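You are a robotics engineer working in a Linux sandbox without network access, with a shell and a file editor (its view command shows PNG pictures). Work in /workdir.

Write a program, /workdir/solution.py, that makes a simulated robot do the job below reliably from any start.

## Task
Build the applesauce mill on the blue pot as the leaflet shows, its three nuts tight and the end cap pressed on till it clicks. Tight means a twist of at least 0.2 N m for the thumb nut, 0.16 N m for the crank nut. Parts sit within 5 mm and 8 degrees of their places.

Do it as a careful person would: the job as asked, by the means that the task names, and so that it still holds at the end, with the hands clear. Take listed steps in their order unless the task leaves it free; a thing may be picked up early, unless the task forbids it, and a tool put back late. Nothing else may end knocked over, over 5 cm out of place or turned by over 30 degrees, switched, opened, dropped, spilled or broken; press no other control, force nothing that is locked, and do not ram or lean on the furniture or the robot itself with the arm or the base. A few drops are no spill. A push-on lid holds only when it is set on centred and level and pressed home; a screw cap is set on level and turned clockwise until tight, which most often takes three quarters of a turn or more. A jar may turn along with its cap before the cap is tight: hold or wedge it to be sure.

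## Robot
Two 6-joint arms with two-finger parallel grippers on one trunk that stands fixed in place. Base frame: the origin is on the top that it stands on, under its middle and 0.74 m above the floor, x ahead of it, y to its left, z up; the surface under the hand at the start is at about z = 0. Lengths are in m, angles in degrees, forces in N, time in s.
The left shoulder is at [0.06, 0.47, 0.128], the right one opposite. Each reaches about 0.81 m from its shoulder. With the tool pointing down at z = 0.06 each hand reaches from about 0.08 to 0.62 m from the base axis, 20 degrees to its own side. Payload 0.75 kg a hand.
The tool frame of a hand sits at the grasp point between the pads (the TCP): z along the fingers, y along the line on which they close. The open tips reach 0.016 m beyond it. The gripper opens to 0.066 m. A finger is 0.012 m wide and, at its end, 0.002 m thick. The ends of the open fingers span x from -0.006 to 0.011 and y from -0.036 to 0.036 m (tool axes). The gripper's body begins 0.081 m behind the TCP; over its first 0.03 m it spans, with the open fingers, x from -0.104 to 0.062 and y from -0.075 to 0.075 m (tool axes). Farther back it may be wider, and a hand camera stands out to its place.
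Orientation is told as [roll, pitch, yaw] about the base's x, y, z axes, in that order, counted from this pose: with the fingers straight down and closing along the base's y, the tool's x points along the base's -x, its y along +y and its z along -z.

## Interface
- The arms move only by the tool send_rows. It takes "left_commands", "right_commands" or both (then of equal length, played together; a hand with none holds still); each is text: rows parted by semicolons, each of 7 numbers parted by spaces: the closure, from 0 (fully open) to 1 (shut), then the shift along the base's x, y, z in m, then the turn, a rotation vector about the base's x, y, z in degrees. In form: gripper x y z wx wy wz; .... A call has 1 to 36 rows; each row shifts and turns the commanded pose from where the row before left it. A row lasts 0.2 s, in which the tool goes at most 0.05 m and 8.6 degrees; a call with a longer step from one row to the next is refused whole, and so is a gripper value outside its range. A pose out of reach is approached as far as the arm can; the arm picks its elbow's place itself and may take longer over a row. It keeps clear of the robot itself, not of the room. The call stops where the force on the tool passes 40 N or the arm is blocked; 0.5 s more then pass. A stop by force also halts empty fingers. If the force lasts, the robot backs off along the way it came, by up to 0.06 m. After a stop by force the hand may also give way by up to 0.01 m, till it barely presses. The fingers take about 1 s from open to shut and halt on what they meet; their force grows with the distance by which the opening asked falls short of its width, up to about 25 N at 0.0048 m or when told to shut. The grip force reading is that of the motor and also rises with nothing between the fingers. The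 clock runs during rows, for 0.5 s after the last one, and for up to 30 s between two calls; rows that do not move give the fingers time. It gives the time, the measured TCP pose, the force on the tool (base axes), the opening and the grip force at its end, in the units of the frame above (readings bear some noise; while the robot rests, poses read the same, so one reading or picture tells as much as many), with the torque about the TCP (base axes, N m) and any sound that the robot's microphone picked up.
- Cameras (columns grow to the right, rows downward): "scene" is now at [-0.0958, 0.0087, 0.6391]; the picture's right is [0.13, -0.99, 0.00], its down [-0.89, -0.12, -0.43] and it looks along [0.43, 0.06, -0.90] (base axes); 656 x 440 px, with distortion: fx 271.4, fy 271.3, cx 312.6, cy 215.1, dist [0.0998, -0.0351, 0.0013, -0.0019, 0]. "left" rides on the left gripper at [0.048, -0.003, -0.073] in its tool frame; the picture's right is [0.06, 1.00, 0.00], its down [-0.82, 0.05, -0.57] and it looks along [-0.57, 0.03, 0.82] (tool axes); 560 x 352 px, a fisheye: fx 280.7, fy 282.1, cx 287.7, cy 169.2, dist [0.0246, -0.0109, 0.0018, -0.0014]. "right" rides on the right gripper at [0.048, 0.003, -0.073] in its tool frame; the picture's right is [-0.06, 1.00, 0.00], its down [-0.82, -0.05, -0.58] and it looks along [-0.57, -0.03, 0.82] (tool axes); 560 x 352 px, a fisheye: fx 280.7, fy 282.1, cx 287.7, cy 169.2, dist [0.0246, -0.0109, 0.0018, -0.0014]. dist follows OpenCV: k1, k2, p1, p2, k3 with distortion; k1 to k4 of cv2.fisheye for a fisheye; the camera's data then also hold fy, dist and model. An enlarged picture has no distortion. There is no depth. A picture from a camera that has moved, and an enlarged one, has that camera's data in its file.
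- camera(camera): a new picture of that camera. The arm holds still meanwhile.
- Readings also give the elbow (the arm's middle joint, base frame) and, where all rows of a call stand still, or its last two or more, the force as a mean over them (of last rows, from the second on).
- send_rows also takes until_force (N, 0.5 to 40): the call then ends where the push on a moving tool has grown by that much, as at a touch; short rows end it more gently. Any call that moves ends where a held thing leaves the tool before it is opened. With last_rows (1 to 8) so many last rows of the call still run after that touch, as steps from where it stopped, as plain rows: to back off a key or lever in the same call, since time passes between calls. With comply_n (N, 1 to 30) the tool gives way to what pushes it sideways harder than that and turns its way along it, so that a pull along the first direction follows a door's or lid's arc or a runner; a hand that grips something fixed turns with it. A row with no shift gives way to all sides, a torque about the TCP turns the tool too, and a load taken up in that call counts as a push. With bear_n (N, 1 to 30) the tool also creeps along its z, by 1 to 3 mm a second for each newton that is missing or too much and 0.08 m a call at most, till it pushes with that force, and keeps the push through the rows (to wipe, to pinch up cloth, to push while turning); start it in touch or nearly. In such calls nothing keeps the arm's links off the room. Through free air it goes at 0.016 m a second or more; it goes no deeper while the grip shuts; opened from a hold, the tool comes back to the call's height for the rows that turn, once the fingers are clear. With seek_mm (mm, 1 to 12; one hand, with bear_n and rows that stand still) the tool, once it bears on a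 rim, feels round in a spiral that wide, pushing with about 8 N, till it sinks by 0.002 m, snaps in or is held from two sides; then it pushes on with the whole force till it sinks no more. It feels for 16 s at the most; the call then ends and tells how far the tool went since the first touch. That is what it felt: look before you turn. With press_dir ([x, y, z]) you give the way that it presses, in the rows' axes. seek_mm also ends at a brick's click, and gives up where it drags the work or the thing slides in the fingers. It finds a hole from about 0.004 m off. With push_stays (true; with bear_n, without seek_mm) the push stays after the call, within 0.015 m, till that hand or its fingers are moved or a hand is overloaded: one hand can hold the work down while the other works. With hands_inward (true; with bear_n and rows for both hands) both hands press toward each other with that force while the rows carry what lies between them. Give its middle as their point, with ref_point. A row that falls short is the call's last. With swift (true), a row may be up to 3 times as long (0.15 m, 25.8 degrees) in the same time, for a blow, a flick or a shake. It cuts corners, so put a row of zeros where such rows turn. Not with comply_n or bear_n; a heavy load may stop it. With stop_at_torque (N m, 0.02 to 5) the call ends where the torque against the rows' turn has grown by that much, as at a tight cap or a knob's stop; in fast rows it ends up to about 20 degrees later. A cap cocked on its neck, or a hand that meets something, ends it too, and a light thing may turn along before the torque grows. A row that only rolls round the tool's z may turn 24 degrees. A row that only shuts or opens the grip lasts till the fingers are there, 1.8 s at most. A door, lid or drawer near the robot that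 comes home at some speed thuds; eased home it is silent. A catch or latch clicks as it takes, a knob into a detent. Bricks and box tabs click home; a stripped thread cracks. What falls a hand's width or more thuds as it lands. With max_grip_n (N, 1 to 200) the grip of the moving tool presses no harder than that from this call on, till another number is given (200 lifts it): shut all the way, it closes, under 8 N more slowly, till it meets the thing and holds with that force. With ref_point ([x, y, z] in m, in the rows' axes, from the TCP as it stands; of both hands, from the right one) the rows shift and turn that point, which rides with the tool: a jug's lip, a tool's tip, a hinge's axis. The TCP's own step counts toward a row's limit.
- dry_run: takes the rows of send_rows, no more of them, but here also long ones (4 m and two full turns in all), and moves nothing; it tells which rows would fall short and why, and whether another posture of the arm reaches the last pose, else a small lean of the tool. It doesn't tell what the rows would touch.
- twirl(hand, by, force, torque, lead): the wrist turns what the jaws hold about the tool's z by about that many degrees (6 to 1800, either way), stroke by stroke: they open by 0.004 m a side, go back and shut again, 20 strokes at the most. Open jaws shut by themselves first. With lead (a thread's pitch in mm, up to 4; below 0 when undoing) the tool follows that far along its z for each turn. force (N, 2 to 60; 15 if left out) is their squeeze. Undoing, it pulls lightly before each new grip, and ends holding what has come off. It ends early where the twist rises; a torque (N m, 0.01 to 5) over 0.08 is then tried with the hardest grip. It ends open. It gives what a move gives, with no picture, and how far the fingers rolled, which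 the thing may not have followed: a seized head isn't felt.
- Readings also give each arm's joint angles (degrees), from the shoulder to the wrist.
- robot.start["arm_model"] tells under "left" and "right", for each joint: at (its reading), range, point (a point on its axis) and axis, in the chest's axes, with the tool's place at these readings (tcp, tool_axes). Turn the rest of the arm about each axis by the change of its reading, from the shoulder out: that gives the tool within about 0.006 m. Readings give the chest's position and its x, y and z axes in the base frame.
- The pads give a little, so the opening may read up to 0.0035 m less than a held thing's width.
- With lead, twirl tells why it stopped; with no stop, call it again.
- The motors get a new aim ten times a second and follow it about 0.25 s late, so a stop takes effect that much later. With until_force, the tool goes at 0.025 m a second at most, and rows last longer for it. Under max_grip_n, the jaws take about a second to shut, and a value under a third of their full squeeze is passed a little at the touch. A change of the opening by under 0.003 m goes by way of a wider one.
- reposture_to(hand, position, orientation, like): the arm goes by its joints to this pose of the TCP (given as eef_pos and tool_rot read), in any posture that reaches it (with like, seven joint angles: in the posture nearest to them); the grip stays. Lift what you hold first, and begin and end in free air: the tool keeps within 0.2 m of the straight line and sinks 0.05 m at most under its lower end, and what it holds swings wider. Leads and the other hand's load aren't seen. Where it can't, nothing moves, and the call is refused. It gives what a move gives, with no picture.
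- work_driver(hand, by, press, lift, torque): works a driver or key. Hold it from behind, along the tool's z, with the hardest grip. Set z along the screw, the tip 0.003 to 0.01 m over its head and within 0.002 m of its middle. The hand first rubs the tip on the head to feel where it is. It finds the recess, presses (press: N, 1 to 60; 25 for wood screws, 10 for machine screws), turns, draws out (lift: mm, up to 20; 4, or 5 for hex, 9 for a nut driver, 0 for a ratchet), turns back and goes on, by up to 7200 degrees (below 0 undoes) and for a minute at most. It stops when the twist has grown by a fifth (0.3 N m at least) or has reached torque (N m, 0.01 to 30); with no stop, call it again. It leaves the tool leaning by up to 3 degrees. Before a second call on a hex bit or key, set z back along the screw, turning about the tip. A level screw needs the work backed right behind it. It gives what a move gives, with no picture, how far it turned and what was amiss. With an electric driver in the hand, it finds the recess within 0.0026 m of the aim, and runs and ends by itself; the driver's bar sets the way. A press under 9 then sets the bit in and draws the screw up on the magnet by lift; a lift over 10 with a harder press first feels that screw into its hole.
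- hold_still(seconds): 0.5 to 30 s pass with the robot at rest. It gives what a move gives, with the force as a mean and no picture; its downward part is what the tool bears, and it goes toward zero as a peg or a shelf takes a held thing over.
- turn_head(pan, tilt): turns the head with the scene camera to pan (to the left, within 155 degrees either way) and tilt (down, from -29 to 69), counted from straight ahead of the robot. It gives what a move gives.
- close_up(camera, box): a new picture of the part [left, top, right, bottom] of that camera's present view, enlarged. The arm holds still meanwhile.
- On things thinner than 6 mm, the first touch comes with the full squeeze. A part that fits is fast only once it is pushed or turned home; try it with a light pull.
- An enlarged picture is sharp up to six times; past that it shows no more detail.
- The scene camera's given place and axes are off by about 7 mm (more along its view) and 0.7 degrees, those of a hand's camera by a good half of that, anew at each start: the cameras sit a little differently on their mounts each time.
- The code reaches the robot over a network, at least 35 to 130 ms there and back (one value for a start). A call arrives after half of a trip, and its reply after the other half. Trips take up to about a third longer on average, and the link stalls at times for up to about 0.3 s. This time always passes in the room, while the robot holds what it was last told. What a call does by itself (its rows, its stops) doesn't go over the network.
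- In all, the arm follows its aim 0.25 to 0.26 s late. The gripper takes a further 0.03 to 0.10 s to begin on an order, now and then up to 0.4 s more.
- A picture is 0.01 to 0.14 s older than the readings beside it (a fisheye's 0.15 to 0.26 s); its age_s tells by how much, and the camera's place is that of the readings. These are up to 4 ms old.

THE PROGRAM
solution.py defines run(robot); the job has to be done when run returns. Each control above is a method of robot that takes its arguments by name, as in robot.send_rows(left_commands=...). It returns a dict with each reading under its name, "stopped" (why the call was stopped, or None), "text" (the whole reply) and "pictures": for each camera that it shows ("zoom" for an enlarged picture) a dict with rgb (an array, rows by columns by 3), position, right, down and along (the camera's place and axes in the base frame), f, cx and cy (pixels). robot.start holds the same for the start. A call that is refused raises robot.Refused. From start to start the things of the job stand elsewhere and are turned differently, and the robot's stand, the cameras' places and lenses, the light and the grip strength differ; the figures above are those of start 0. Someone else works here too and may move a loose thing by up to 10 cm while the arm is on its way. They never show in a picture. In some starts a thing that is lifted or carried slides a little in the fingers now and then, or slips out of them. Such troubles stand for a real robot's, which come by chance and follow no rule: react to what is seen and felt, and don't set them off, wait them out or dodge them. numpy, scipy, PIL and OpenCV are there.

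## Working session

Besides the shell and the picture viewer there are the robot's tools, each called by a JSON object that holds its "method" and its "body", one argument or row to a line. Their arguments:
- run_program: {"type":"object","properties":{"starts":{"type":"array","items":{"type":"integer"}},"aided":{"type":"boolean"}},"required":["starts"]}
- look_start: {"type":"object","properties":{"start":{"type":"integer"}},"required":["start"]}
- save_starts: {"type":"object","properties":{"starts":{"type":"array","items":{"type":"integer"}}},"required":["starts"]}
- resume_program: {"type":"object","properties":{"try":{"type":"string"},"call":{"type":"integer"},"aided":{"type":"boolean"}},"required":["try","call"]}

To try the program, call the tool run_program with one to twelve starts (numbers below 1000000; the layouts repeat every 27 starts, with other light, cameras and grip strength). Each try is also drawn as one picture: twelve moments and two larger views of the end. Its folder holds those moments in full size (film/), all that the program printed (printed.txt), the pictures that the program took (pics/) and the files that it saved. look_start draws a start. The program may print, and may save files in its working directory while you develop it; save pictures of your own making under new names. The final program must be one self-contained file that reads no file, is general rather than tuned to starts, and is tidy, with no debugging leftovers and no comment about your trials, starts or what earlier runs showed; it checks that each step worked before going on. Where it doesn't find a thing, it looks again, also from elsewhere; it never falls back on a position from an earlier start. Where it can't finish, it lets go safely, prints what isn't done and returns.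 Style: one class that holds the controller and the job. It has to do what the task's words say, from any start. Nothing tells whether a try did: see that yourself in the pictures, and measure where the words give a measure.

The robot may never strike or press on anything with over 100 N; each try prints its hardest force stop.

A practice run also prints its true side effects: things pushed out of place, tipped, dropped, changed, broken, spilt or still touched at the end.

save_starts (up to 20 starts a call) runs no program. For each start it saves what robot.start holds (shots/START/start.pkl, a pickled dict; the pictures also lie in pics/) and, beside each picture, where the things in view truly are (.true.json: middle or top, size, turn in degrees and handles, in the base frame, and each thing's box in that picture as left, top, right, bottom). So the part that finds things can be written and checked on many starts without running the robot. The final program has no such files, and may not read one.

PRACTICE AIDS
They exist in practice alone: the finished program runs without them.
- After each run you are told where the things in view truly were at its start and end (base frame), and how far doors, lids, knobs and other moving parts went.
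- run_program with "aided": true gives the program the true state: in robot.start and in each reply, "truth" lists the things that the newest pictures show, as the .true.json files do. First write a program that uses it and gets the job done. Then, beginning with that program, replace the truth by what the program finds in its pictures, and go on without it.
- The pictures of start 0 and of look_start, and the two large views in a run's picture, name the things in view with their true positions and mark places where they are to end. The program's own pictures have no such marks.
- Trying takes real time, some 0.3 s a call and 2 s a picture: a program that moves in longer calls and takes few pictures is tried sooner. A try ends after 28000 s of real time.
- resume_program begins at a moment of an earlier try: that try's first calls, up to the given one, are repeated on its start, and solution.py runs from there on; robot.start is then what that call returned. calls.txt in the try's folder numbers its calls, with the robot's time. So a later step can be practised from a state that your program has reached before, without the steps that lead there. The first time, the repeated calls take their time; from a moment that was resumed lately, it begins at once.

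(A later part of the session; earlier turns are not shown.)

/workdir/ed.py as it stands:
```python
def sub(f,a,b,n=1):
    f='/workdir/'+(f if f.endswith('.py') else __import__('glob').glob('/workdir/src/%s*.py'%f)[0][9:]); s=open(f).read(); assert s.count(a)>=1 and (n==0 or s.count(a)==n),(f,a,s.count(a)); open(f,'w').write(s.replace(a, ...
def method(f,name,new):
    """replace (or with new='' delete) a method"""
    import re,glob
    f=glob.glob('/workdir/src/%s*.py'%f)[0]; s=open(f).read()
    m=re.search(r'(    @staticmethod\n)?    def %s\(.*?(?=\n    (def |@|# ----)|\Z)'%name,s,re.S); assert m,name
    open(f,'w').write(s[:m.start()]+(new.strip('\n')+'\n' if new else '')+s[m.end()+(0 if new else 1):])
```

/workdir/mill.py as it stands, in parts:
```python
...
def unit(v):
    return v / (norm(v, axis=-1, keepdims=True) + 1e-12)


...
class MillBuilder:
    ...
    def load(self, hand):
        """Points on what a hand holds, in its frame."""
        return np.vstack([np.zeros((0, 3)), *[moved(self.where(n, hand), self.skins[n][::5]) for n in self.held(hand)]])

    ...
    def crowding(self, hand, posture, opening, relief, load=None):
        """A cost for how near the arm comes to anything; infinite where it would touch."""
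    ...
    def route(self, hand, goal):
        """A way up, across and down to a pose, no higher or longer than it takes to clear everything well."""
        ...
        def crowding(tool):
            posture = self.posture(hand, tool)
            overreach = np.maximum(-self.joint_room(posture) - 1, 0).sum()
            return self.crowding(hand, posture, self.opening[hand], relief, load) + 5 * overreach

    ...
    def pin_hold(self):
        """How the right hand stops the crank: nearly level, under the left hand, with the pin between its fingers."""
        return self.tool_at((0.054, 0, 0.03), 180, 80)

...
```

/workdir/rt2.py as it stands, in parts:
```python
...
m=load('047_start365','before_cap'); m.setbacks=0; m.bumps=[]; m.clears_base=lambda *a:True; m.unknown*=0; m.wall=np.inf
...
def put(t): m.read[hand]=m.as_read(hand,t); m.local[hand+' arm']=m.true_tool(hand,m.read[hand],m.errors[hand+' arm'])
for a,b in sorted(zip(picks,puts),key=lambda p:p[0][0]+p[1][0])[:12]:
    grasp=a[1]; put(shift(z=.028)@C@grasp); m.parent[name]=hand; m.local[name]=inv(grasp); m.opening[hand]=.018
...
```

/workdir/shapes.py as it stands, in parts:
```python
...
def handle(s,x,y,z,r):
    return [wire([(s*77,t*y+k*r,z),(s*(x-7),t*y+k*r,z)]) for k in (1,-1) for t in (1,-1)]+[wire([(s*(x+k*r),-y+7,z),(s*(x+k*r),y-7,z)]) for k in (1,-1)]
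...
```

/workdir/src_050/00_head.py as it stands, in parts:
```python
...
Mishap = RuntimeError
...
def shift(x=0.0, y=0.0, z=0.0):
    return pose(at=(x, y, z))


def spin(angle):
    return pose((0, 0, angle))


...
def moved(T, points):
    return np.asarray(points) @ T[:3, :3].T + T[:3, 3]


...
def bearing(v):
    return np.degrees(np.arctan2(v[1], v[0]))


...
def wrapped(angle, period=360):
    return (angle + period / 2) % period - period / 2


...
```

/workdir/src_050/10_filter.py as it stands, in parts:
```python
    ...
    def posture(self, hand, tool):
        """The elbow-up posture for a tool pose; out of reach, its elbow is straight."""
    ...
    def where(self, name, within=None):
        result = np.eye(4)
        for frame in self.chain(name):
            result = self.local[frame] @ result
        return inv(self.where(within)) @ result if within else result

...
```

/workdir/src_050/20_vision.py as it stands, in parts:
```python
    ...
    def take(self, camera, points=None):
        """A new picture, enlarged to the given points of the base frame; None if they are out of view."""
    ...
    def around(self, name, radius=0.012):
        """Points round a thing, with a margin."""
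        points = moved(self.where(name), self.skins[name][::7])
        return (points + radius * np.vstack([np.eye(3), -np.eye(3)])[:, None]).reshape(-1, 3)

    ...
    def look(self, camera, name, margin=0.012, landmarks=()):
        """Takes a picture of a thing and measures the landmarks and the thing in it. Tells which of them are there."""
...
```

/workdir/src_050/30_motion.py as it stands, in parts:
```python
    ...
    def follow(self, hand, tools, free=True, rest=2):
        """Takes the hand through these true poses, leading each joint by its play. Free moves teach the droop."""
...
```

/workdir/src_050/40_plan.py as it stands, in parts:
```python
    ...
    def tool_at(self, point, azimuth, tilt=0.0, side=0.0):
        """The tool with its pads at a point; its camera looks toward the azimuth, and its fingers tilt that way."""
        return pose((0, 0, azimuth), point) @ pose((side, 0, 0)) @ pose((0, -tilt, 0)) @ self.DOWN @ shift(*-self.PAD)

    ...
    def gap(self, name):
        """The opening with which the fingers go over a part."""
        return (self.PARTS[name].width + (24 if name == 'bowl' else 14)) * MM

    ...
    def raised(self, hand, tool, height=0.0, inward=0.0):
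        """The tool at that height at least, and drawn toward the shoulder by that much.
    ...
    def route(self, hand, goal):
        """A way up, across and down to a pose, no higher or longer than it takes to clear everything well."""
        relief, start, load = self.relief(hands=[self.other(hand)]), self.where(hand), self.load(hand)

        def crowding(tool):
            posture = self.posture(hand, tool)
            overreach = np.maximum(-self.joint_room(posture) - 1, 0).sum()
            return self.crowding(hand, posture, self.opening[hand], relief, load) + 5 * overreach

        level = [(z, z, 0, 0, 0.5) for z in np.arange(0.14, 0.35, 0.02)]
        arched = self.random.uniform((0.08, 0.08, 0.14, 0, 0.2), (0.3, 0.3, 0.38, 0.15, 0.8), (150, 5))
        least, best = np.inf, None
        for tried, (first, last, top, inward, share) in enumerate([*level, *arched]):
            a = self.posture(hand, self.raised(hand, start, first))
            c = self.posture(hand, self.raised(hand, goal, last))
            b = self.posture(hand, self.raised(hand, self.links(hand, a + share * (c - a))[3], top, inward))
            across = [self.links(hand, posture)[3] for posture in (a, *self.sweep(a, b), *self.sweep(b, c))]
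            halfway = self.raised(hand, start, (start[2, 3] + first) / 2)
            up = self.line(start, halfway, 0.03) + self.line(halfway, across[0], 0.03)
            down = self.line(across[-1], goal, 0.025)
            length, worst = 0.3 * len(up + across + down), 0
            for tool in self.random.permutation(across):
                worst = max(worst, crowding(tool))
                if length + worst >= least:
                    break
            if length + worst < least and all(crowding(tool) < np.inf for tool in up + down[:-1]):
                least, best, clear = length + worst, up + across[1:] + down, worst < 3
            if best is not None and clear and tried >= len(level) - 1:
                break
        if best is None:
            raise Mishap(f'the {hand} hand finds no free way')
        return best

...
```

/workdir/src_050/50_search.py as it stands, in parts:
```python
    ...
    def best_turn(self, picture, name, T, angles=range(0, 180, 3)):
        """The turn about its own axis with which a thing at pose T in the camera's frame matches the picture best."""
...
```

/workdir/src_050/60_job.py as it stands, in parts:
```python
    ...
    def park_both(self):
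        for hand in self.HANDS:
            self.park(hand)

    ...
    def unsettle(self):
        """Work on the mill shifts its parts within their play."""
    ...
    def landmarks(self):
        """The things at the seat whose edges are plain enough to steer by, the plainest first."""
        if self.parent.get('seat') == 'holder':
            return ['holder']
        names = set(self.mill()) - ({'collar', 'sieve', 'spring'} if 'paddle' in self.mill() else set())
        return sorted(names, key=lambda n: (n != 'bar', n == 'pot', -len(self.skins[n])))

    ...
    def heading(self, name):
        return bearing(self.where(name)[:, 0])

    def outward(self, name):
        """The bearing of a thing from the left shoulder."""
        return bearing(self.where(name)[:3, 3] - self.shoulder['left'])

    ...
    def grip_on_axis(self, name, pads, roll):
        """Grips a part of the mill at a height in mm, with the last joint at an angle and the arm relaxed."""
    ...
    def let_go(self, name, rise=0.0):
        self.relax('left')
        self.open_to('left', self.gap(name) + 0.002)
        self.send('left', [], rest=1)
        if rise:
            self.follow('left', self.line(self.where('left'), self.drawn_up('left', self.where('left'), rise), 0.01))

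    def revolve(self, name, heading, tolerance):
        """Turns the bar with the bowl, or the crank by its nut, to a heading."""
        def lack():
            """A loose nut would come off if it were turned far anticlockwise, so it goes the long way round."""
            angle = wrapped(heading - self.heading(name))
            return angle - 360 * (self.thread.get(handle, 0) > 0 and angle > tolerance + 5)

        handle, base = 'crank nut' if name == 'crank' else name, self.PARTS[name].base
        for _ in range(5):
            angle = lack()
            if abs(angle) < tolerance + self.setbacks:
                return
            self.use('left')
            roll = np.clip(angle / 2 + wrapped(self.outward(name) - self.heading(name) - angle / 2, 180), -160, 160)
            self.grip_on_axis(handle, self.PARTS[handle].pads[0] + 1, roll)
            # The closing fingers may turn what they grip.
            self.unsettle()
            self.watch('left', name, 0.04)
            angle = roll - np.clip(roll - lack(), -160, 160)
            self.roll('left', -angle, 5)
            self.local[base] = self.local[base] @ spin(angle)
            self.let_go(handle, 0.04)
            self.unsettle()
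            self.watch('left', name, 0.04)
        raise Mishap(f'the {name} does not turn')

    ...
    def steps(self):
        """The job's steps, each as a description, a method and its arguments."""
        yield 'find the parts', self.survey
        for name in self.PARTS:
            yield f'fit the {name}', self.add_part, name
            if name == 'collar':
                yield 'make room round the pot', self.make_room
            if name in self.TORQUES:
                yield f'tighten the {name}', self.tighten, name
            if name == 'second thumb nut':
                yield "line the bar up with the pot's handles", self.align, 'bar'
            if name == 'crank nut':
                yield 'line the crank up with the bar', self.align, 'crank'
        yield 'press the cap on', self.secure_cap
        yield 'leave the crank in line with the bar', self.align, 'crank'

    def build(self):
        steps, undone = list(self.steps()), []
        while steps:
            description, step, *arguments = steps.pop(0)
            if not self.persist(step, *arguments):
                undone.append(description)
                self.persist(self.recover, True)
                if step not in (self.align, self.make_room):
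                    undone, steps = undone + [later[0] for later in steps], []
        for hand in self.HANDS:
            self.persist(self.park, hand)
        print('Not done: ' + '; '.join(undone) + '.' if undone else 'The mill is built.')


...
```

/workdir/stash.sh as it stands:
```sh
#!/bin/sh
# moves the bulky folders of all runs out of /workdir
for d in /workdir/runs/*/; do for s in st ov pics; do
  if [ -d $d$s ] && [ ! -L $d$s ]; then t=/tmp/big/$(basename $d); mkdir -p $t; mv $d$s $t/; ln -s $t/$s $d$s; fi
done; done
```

```bash
cd /workdir; cat > e11.py <<'EOF'
from ed import *
sub('40',"""        level = [(z, z, 0, 0, 0.5) for z in np.arange(0.14, 0.35, 0.02)]
        arched = self.random.uniform((0.08, 0.08, 0.14, 0, 0.2), (0.3, 0.3, 0.38, 0.15, 0.8), (150, 5))
        least, best = np.inf, None
        for tried, (first, last, top, inward, share) in enumerate([*level, *arched]):
            a = self.posture(hand, self.raised(hand, start, first))
""","""        level = [(z, z, 0, 0, 0.5) for z in np.arange(0.14, 0.35, 0.02)]
        arched = self.random.uniform((0.08, 0.08, 0.14, 0, 0.2), (0.3, 0.3, 0.38, 0.15, 0.8), (150, 5))
        # A hand that can't rise from where it is steps aside first.
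        dodging = np.c_[np.tile(arched, (3, 1)), self.random.normal(0, 0.022, (450, 2))]
        least, best = np.inf, None
        for tried, (first, last, top, inward, share, *aside) in enumerate([*level, *arched, *dodging], 1):
            begin = shift(*aside) @ start
            a = self.posture(hand, self.raised(hand, begin, first))
""")
sub('40',"""            halfway = self.raised(hand, start, (start[2, 3] + first) / 2)
            up = self.line(start, halfway, 0.03) + self.line(halfway, across[0], 0.03)
""","""            halfway = self.raised(hand, begin, (start[2, 3] + first) / 2)
            up = self.line(start, begin, 0.03) + self.line(begin, halfway, 0.03) + self.line(halfway, across[0], 0.03)
""")
sub('40',"self.random.permutation(across):","self.random.permutation(across + up * bool(aside)):")
sub('40',"if best is not None and clear and tried >= len(level) - 1:","if best is not None and (clear and tried >= len(level) or tried == len(level) + len(arched)):")
sub('60',"""            angle = roll - np.clip(roll - lack(), -160, 160)
""","""            angle = roll - np.clip(roll - lack(), -160, 160)
            if self.thread.get(handle):
                # The least pull would lift a loose nut off its stud, so the hand leans on it.
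                self.follow('left', [shift(z=-0.001) @ self.where('left')], False, rest=0)
""")
method('60','align','''
    def handle_line(self):
        """Looks at the whole mill, and gives the heading of the pot's handles."""
        self.park_both()
        self.unsettle()
        self.look('scene camera', 'pot', 0.03, self.landmarks())
        # The pot's outline also matches fairly well when it is off by the thickness of a handle.
        picture = self.take('scene camera', self.around('pot', 0.03))
        turn = self.best_turn(picture, 'pot', self.where('pot', 'scene camera'), (0, -5, 5))
        return self.heading('pot') + bearing(turn[:, 0])

    def align(self, name):
        """Turns the bar, or the crank, into line with the pot's handles, as the leaflet draws them."""
        if name == 'bar':
            self.handles = self.handle_line()
            near, line, tolerance = self.heading('bar'), self.handles + self.BOWL_DRAG, 2.5
        else:
            near, line, tolerance = self.outward('bar') + 180, self.heading('bar'), 4.5
        self.revolve(name, near + wrapped(line - near, 180), tolerance)

    def true_up(self):
        """Swings the bowl back by a thumb nut, if the work on the crank has plainly dragged the bar out of line."""
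        def strain(nut, roll):
            tool = self.tool_at(moved(self.where(nut), (0, 0, 0.008)), self.outward(nut) - roll)
            return self.strain('left', tool, self.gap(nut), 0.04, relief), nut, roll

        nuts = list(self.TORQUES)[:2]
        for _ in range(4):
            lines = self.handles, self.handle_line(), self.heading('bar')
            angle = np.median([wrapped(line - self.heading('bar'), 180) for line in lines])
            if abs(angle) < 5.5 + 0.5 * self.setbacks:
                return
            relief = self.relief(but=nuts)
            cost, nut, roll = min(itertools.starmap(strain, itertools.product(nuts, range(-120, 121, 20))))
            if cost == np.inf:
                break
            self.grip_on_axis(nut, 8, roll)
            axis, tool = shift(*self.where('bar')[:3, 3]), self.where('left')
            self.follow('left', [axis @ spin(a) @ inv(axis) @ tool for a in np.linspace(0, angle, 10)], False)
            self.local['bowl'] = self.local['bowl'] @ spin(angle)
            self.let_go(nut, 0.04)
        raise Mishap('the bar stays out of line')
''')
sub('60',"""                yield 'line the crank up with the bar', self.align, 'crank'
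""","""                yield "keep the bar in line with the pot's handles", self.true_up
                yield 'line the crank up with the bar', self.align, 'crank'
""")
sub('60',"(self.align, self.make_room)","(self.align, self.true_up, self.make_room)")
EOF
python e11.py; sed -n 262,300p src/00_head.py; grep -n "^def shift" -A4 src/00_head.py; cat build.sh; ls runs/047_start365/*.pkl | grep -v '/[0-9]*.pkl' | head -50; cat play.py; cat full.py
```

```text
    TILTS = (0, 15, 30, 45, 60, -15, -30, -40)
    TABLE = np.array([(-0.03, -0.58), (0.74, 0.62)])
    MAP, CELL, MAP_CORNER = (330, 500), 0.004, np.array([-0.4, -1.0])

    def __init__(self, robot):
        start = robot.start
        self.robot, self.random = robot, np.random.default_rng(0)
        self.parent, self.local, self.slot, self.errors, self.cov = {}, {}, {}, {}, np.zeros((0, 0))
        self.lens = {word + ' camera': picture for word, picture in start['pictures'].items()}
        self.shoulder = {h: np.add(start['chest position'], start['arm_model'][h]['point'][1]) for h in self.HANDS}
        self.read = {h: self.reading(start, h) for h in self.HANDS}
        self.aim = {h: self.posture(h, self.read[h]) for h in self.HANDS}
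        self.droop = {h: np.zeros(6) for h in self.HANDS}
        self.closure = {h: 0.0 for h in self.HANDS}
        self.opening = {h: start[h + '_opening'] for h in self.HANDS}
        self.joints = {h: start[h + '_joint angles'] for h in self.HANDS}
        self.given_mount = {h: inv(self.read[h]) @ self.given_pose(start['pictures'][h]) for h in self.HANDS}
        self.skins = {name: self.skin(shape, 0.003) for name, shape in self.SHAPES.items()}
        self.body = self.skin(self.GRIPPER, 0.012)
        self.finger = self.skin(finger(1, 0), 0.006)
        self.unknown, self.wall = np.zeros(self.MAP, np.float32), np.inf
        self.first_tiles, self.tiles, self.home = [], [], {}
        self.origin, self.grasp, self.misses, self.bumps, self.setbacks = {}, {}, [], [], 0
        self.thread, self.clicked = dict.fromkeys(self.TORQUES, self.THREAD), False
        self.add_frame('mast', None, np.eye(4), spread(0, 0))
        for hand in self.HANDS:
            self.add_frame(hand + ' base', None, shift(*self.shoulder[hand][:2]), spread(0, 0))
            self.errors[hand + ' arm'] = np.zeros(9)
            self.add_frame(hand + ' arm', None, self.read[hand], np.diag(np.radians(self.JOINT_ERRORS) ** 2))
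            self.add_frame(hand, hand + ' arm', np.eye(4), spread(0.8, 0.2))
            self.add_frame(hand + ' camera', hand, self.given_mount[hand], spread(5, 0.4))

32:def shift(x=0.0, y=0.0, z=0.0):
33-    return pose(at=(x, y, z))
34-
35-
36-def spin(angle):
#!/bin/sh
cd /workdir && cat src/*.py > mill.py && python3 -c "import mill"
runs/047_start365/moves.pkl
import sys; sys.path.insert(0,'/workdir')
from dev import *
class P(Dev):
    def note(self,reply):
        r=super().note(reply); Y={t['name']:t for t in self.robot.truth}
        if 'crank' in self.mill() and all(n in Y for n in('crank','spindle','sweep paddle')):
            s=Y['spindle']['yaw']; p=(wrapped(Y['crank']['yaw']-s,90),wrapped(Y['sweep paddle']['yaw']-s,90))
            if abs(np.subtract(p,getattr(self,'lastp',(99,99)))).max()>1.5:
                self.lastp=p; self.log('PLAY crank %d paddle %d spindle %d tilt %d'%(*p,s,Y['crank']['tilt']),'est %.1f'%wrapped(self.heading('crank')-self.heading('paddle'),90),[f.name for f in __import__('traceback').extract_stack()][-7:-2])
        return r
    def roll(self,hand,angle,pace):
        if angle!=-self.CRANK_PLAY: return super().roll(hand,angle,pace)
        self.log('BACK')
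        for i in range(8):
            if i: super().roll(hand,-2,pace)
            self.unsettle(); self.watch('left','crank',0.04)
            self.log('BK',i*2,'crank in hand %.1f'%bearing(self.where('crank','left')[:,0]),'crank %.1f paddle %.1f'%(self.heading('crank'),self.heading('paddle')),'j6 %.1f'%self.joints['left'][-1],self.rel(),'right',self.read['right'][:2,3]*1e3,self.opening['right'])
def run(robot):
    P(robot).build()
import sys; sys.path.insert(0,'/workdir')
from dev import *
def run(robot):
    Dev(robot).build()
```

```bash
cd /workdir; python - <<'EOF'
from ed import *
sub('00',"self.thread, self.clicked = dict.fromkeys(self.TORQUES, self.THREAD), False","self.thread, self.clicked, self.handles = dict.fromkeys(self.TORQUES, self.THREAD), False, None")
EOF
./build.sh; awk 'length>120' mill.py; cat > tu_.py <<'EOF'
from dev import *
import glob
for d in sorted(glob.glob('runs/047_*')):
    try: m=load(d[5:],'before_grip')
    except Exception as e: print(d,e); continue
    m.setbacks=0; m.bumps=[]
    relief, axis = m.relief(but=['crank']), shift(*m.where('crank')[:3, 3])
    def st(heading):
        tools = [axis @ spin(heading) @ m.pin_hold() @ shift(z=-back) for back in (0, 0.06)]
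        return sum(min(m.strain('right', tool, 0.03, 0.04, relief), 500) for tool in tools)
    h=min(range(0,360,5),key=st); m.local['spindle']=m.local['spindle']@spin(h-m.heading('crank'))
    nuts=list(m.TORQUES)[:2]; relief=m.relief(but=nuts)
    def strain(nut, roll):
        tool = m.tool_at(moved(m.where(nut), (0, 0, 0.008)), m.outward(nut) - roll)
        return m.strain('left', tool, m.gap(nut), 0.04, relief), nut, roll
    c,n,r=min(itertools.starmap(strain, itertools.product(nuts, range(-120, 121, 20))))
    print(d,'%.1f'%c,n,r,'crank from nut %.0f'%wrapped(h-bearing(m.where(n)[:3,3]-m.where('bar')[:3,3])),'jaw vs bar %.0f'%wrapped(m.outward(n)-r-m.heading('bar'),180))
EOF
python tu_.py; python rt2.py | head -5
cat > rt3.py <<'EOF'
exec(open('rt2.py').read().split('for a,b in')[0])
a=sorted(zip(picks,puts),key=lambda p:p[0][0]+p[1][0])
for (p,_) in a[:3]:
  grasp=p[1]
  for d in (.01,.02,.03,.04):
    T=shift(*unit((m.where('pot')-C)[:2,3])*d,.028)@C@grasp
    put(T); m.parent[name]=hand; m.local[name]=inv(grasp); m.opening[hand]=.018
    up=[m.crowding(hand,m.posture(hand,m.raised(hand,T,z)),.018,rel) for z in np.arange(.03,.26,.03)]; t=time.time()
    try: r=m.route(hand,park); r=(len(r),((r[0]-T)[:3,3]*1e3).round(),[round(m.crowding(hand,m.posture(hand,x),.018,rel)) for x in r[:6]])
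    except Exception as e: r='FAIL'
    print(d,np.round(up),r,'%.1f s'%(time.time()-t))
EOF
python rt3.py
```

```text
runs/047_start360 9.1 second thumb nut 0 crank from nut 129 jaw vs bar -73
runs/047_start361 9.3 first thumb nut 0 crank from nut 117 jaw vs bar -67
runs/047_start362 9.4 first thumb nut 0 crank from nut 119 jaw vs bar 49
runs/047_start363 9.2 first thumb nut 0 crank from nut -136 jaw vs bar 33
runs/047_start364 9.2 first thumb nut 0 crank from nut -136 jaw vs bar 33
runs/047_start365 9.2 first thumb nut 0 crank from nut -146 jaw vs bar 47
runs/047_start366 9.3 second thumb nut 0 crank from nut 124 jaw vs bar -31
runs/047_start367 9.3 second thumb nut 0 crank from nut 130 jaw vs bar -65
runs/047_start368 9.2 first thumb nut 0 crank from nut -143 jaw vs bar 43
runs/047_start369 list index out of range
runs/047_start370 9.2 first thumb nut 0 crank from nut -150 jaw vs bar 55
runs/047_start371 9.3 second thumb nut 0 crank from nut -155 jaw vs bar 46
22+13 tilt 15 [-51.  55.  53.  10.  60. -40.] 24 [10.  8.  8.  3.  1.  0.  0.  0.  0.  0.  0.]
22+13 tilt 15 [-45.  54.  54.  -9.  59.  34.] 22 [15. 14. 12.  3.  1.  0.  0.  0.  0.  0.  0.]
19+17 tilt 30 [-37.  70.  28. -30.  87. 101.] 20 [6. 7. 6. 2. 1. 1. 0. 0. 0. 0. 0.]
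28+11 tilt 15 [-53.  69.  26.  15.  87.  81.] 27 [21. inf  9.  3.  2.  1.  1.  1.  0.  0.  0.]
25+16 tilt 30 [-37.  70.  28. -30.  87. -79.] 21 [3. 3. 6. 2. 1. 1. 0. 0. 0. 0. 0.]
0.01 [inf inf 19.  3.  0.  0.  0.  0.] (28, array([23., -5., -0.]), [3, 3, 2, 0, 0, 0]) 2.0 s
0.02 [inf inf inf  7.  1.  0.  0.  0.] (22, array([ 27., -13.,  -0.]), [3, 3, 2, 1, 0, 0]) 2.1 s
0.03 [inf inf inf 19.  1.  0.  0.  0.] (28, array([ 22., -20.,  -0.]), [9, 8, 6, 1, 0, 0]) 4.3 s
0.04 [inf inf inf inf  3.  1.  0.  0.] FAIL 4.1 s
0.01 [inf inf inf  1.  0.  0.  0.  0.] (23, array([ 12., -14.,  -0.]), [3, 3, 2, 2, 0, 0]) 1.8 s
0.02 [inf inf inf  3.  1.  0.  0.  0.] (25, array([ 25., -16.,  -0.]), [3, 3, 2, 2, 1, 0]) 3.0 s
0.03 [inf inf inf 17.  1.  0.  0.  0.] (23, array([ 23., -19.,  -0.]), [9, 8, 6, 1, 0, 0]) 4.1 s
0.04 [inf inf inf inf  3.  1.  0.  0.] FAIL 3.8 s
0.01 [inf inf  7.  1.  1.  0.  0.  0.] (25, array([-0., -0., 30.]), [18, 1, 1, 1, 0, 0]) 0.1 s
0.02 [inf inf 18.  1.  1.  0.  0.  0.] (22, array([27., -3.,  0.]), [2, 3, 2, 1, 1, 0]) 1.8 s
0.03 [inf inf inf  8.  1.  0.  0.  0.] (25, array([ 25., -14.,   0.]), [6, 6, 3, 2, 1, 1]) 4.2 s
0.04 [inf inf inf inf  3.  1.  0.  0.] FAIL 4.0 s
```

```bash
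cd /workdir; cp mill.py solution.py; cp mill.py mill_051.py; cp -r src src_051; ./stash.sh; python -m pyflakes mill.py 2>&1 | head; free -m
```

```text
python3.13: No module named pyflakes
               total        used        free      shared  buff/cache   available
Mem:            3984         424        2972          13         884        3560
Swap:              0           0           0
```

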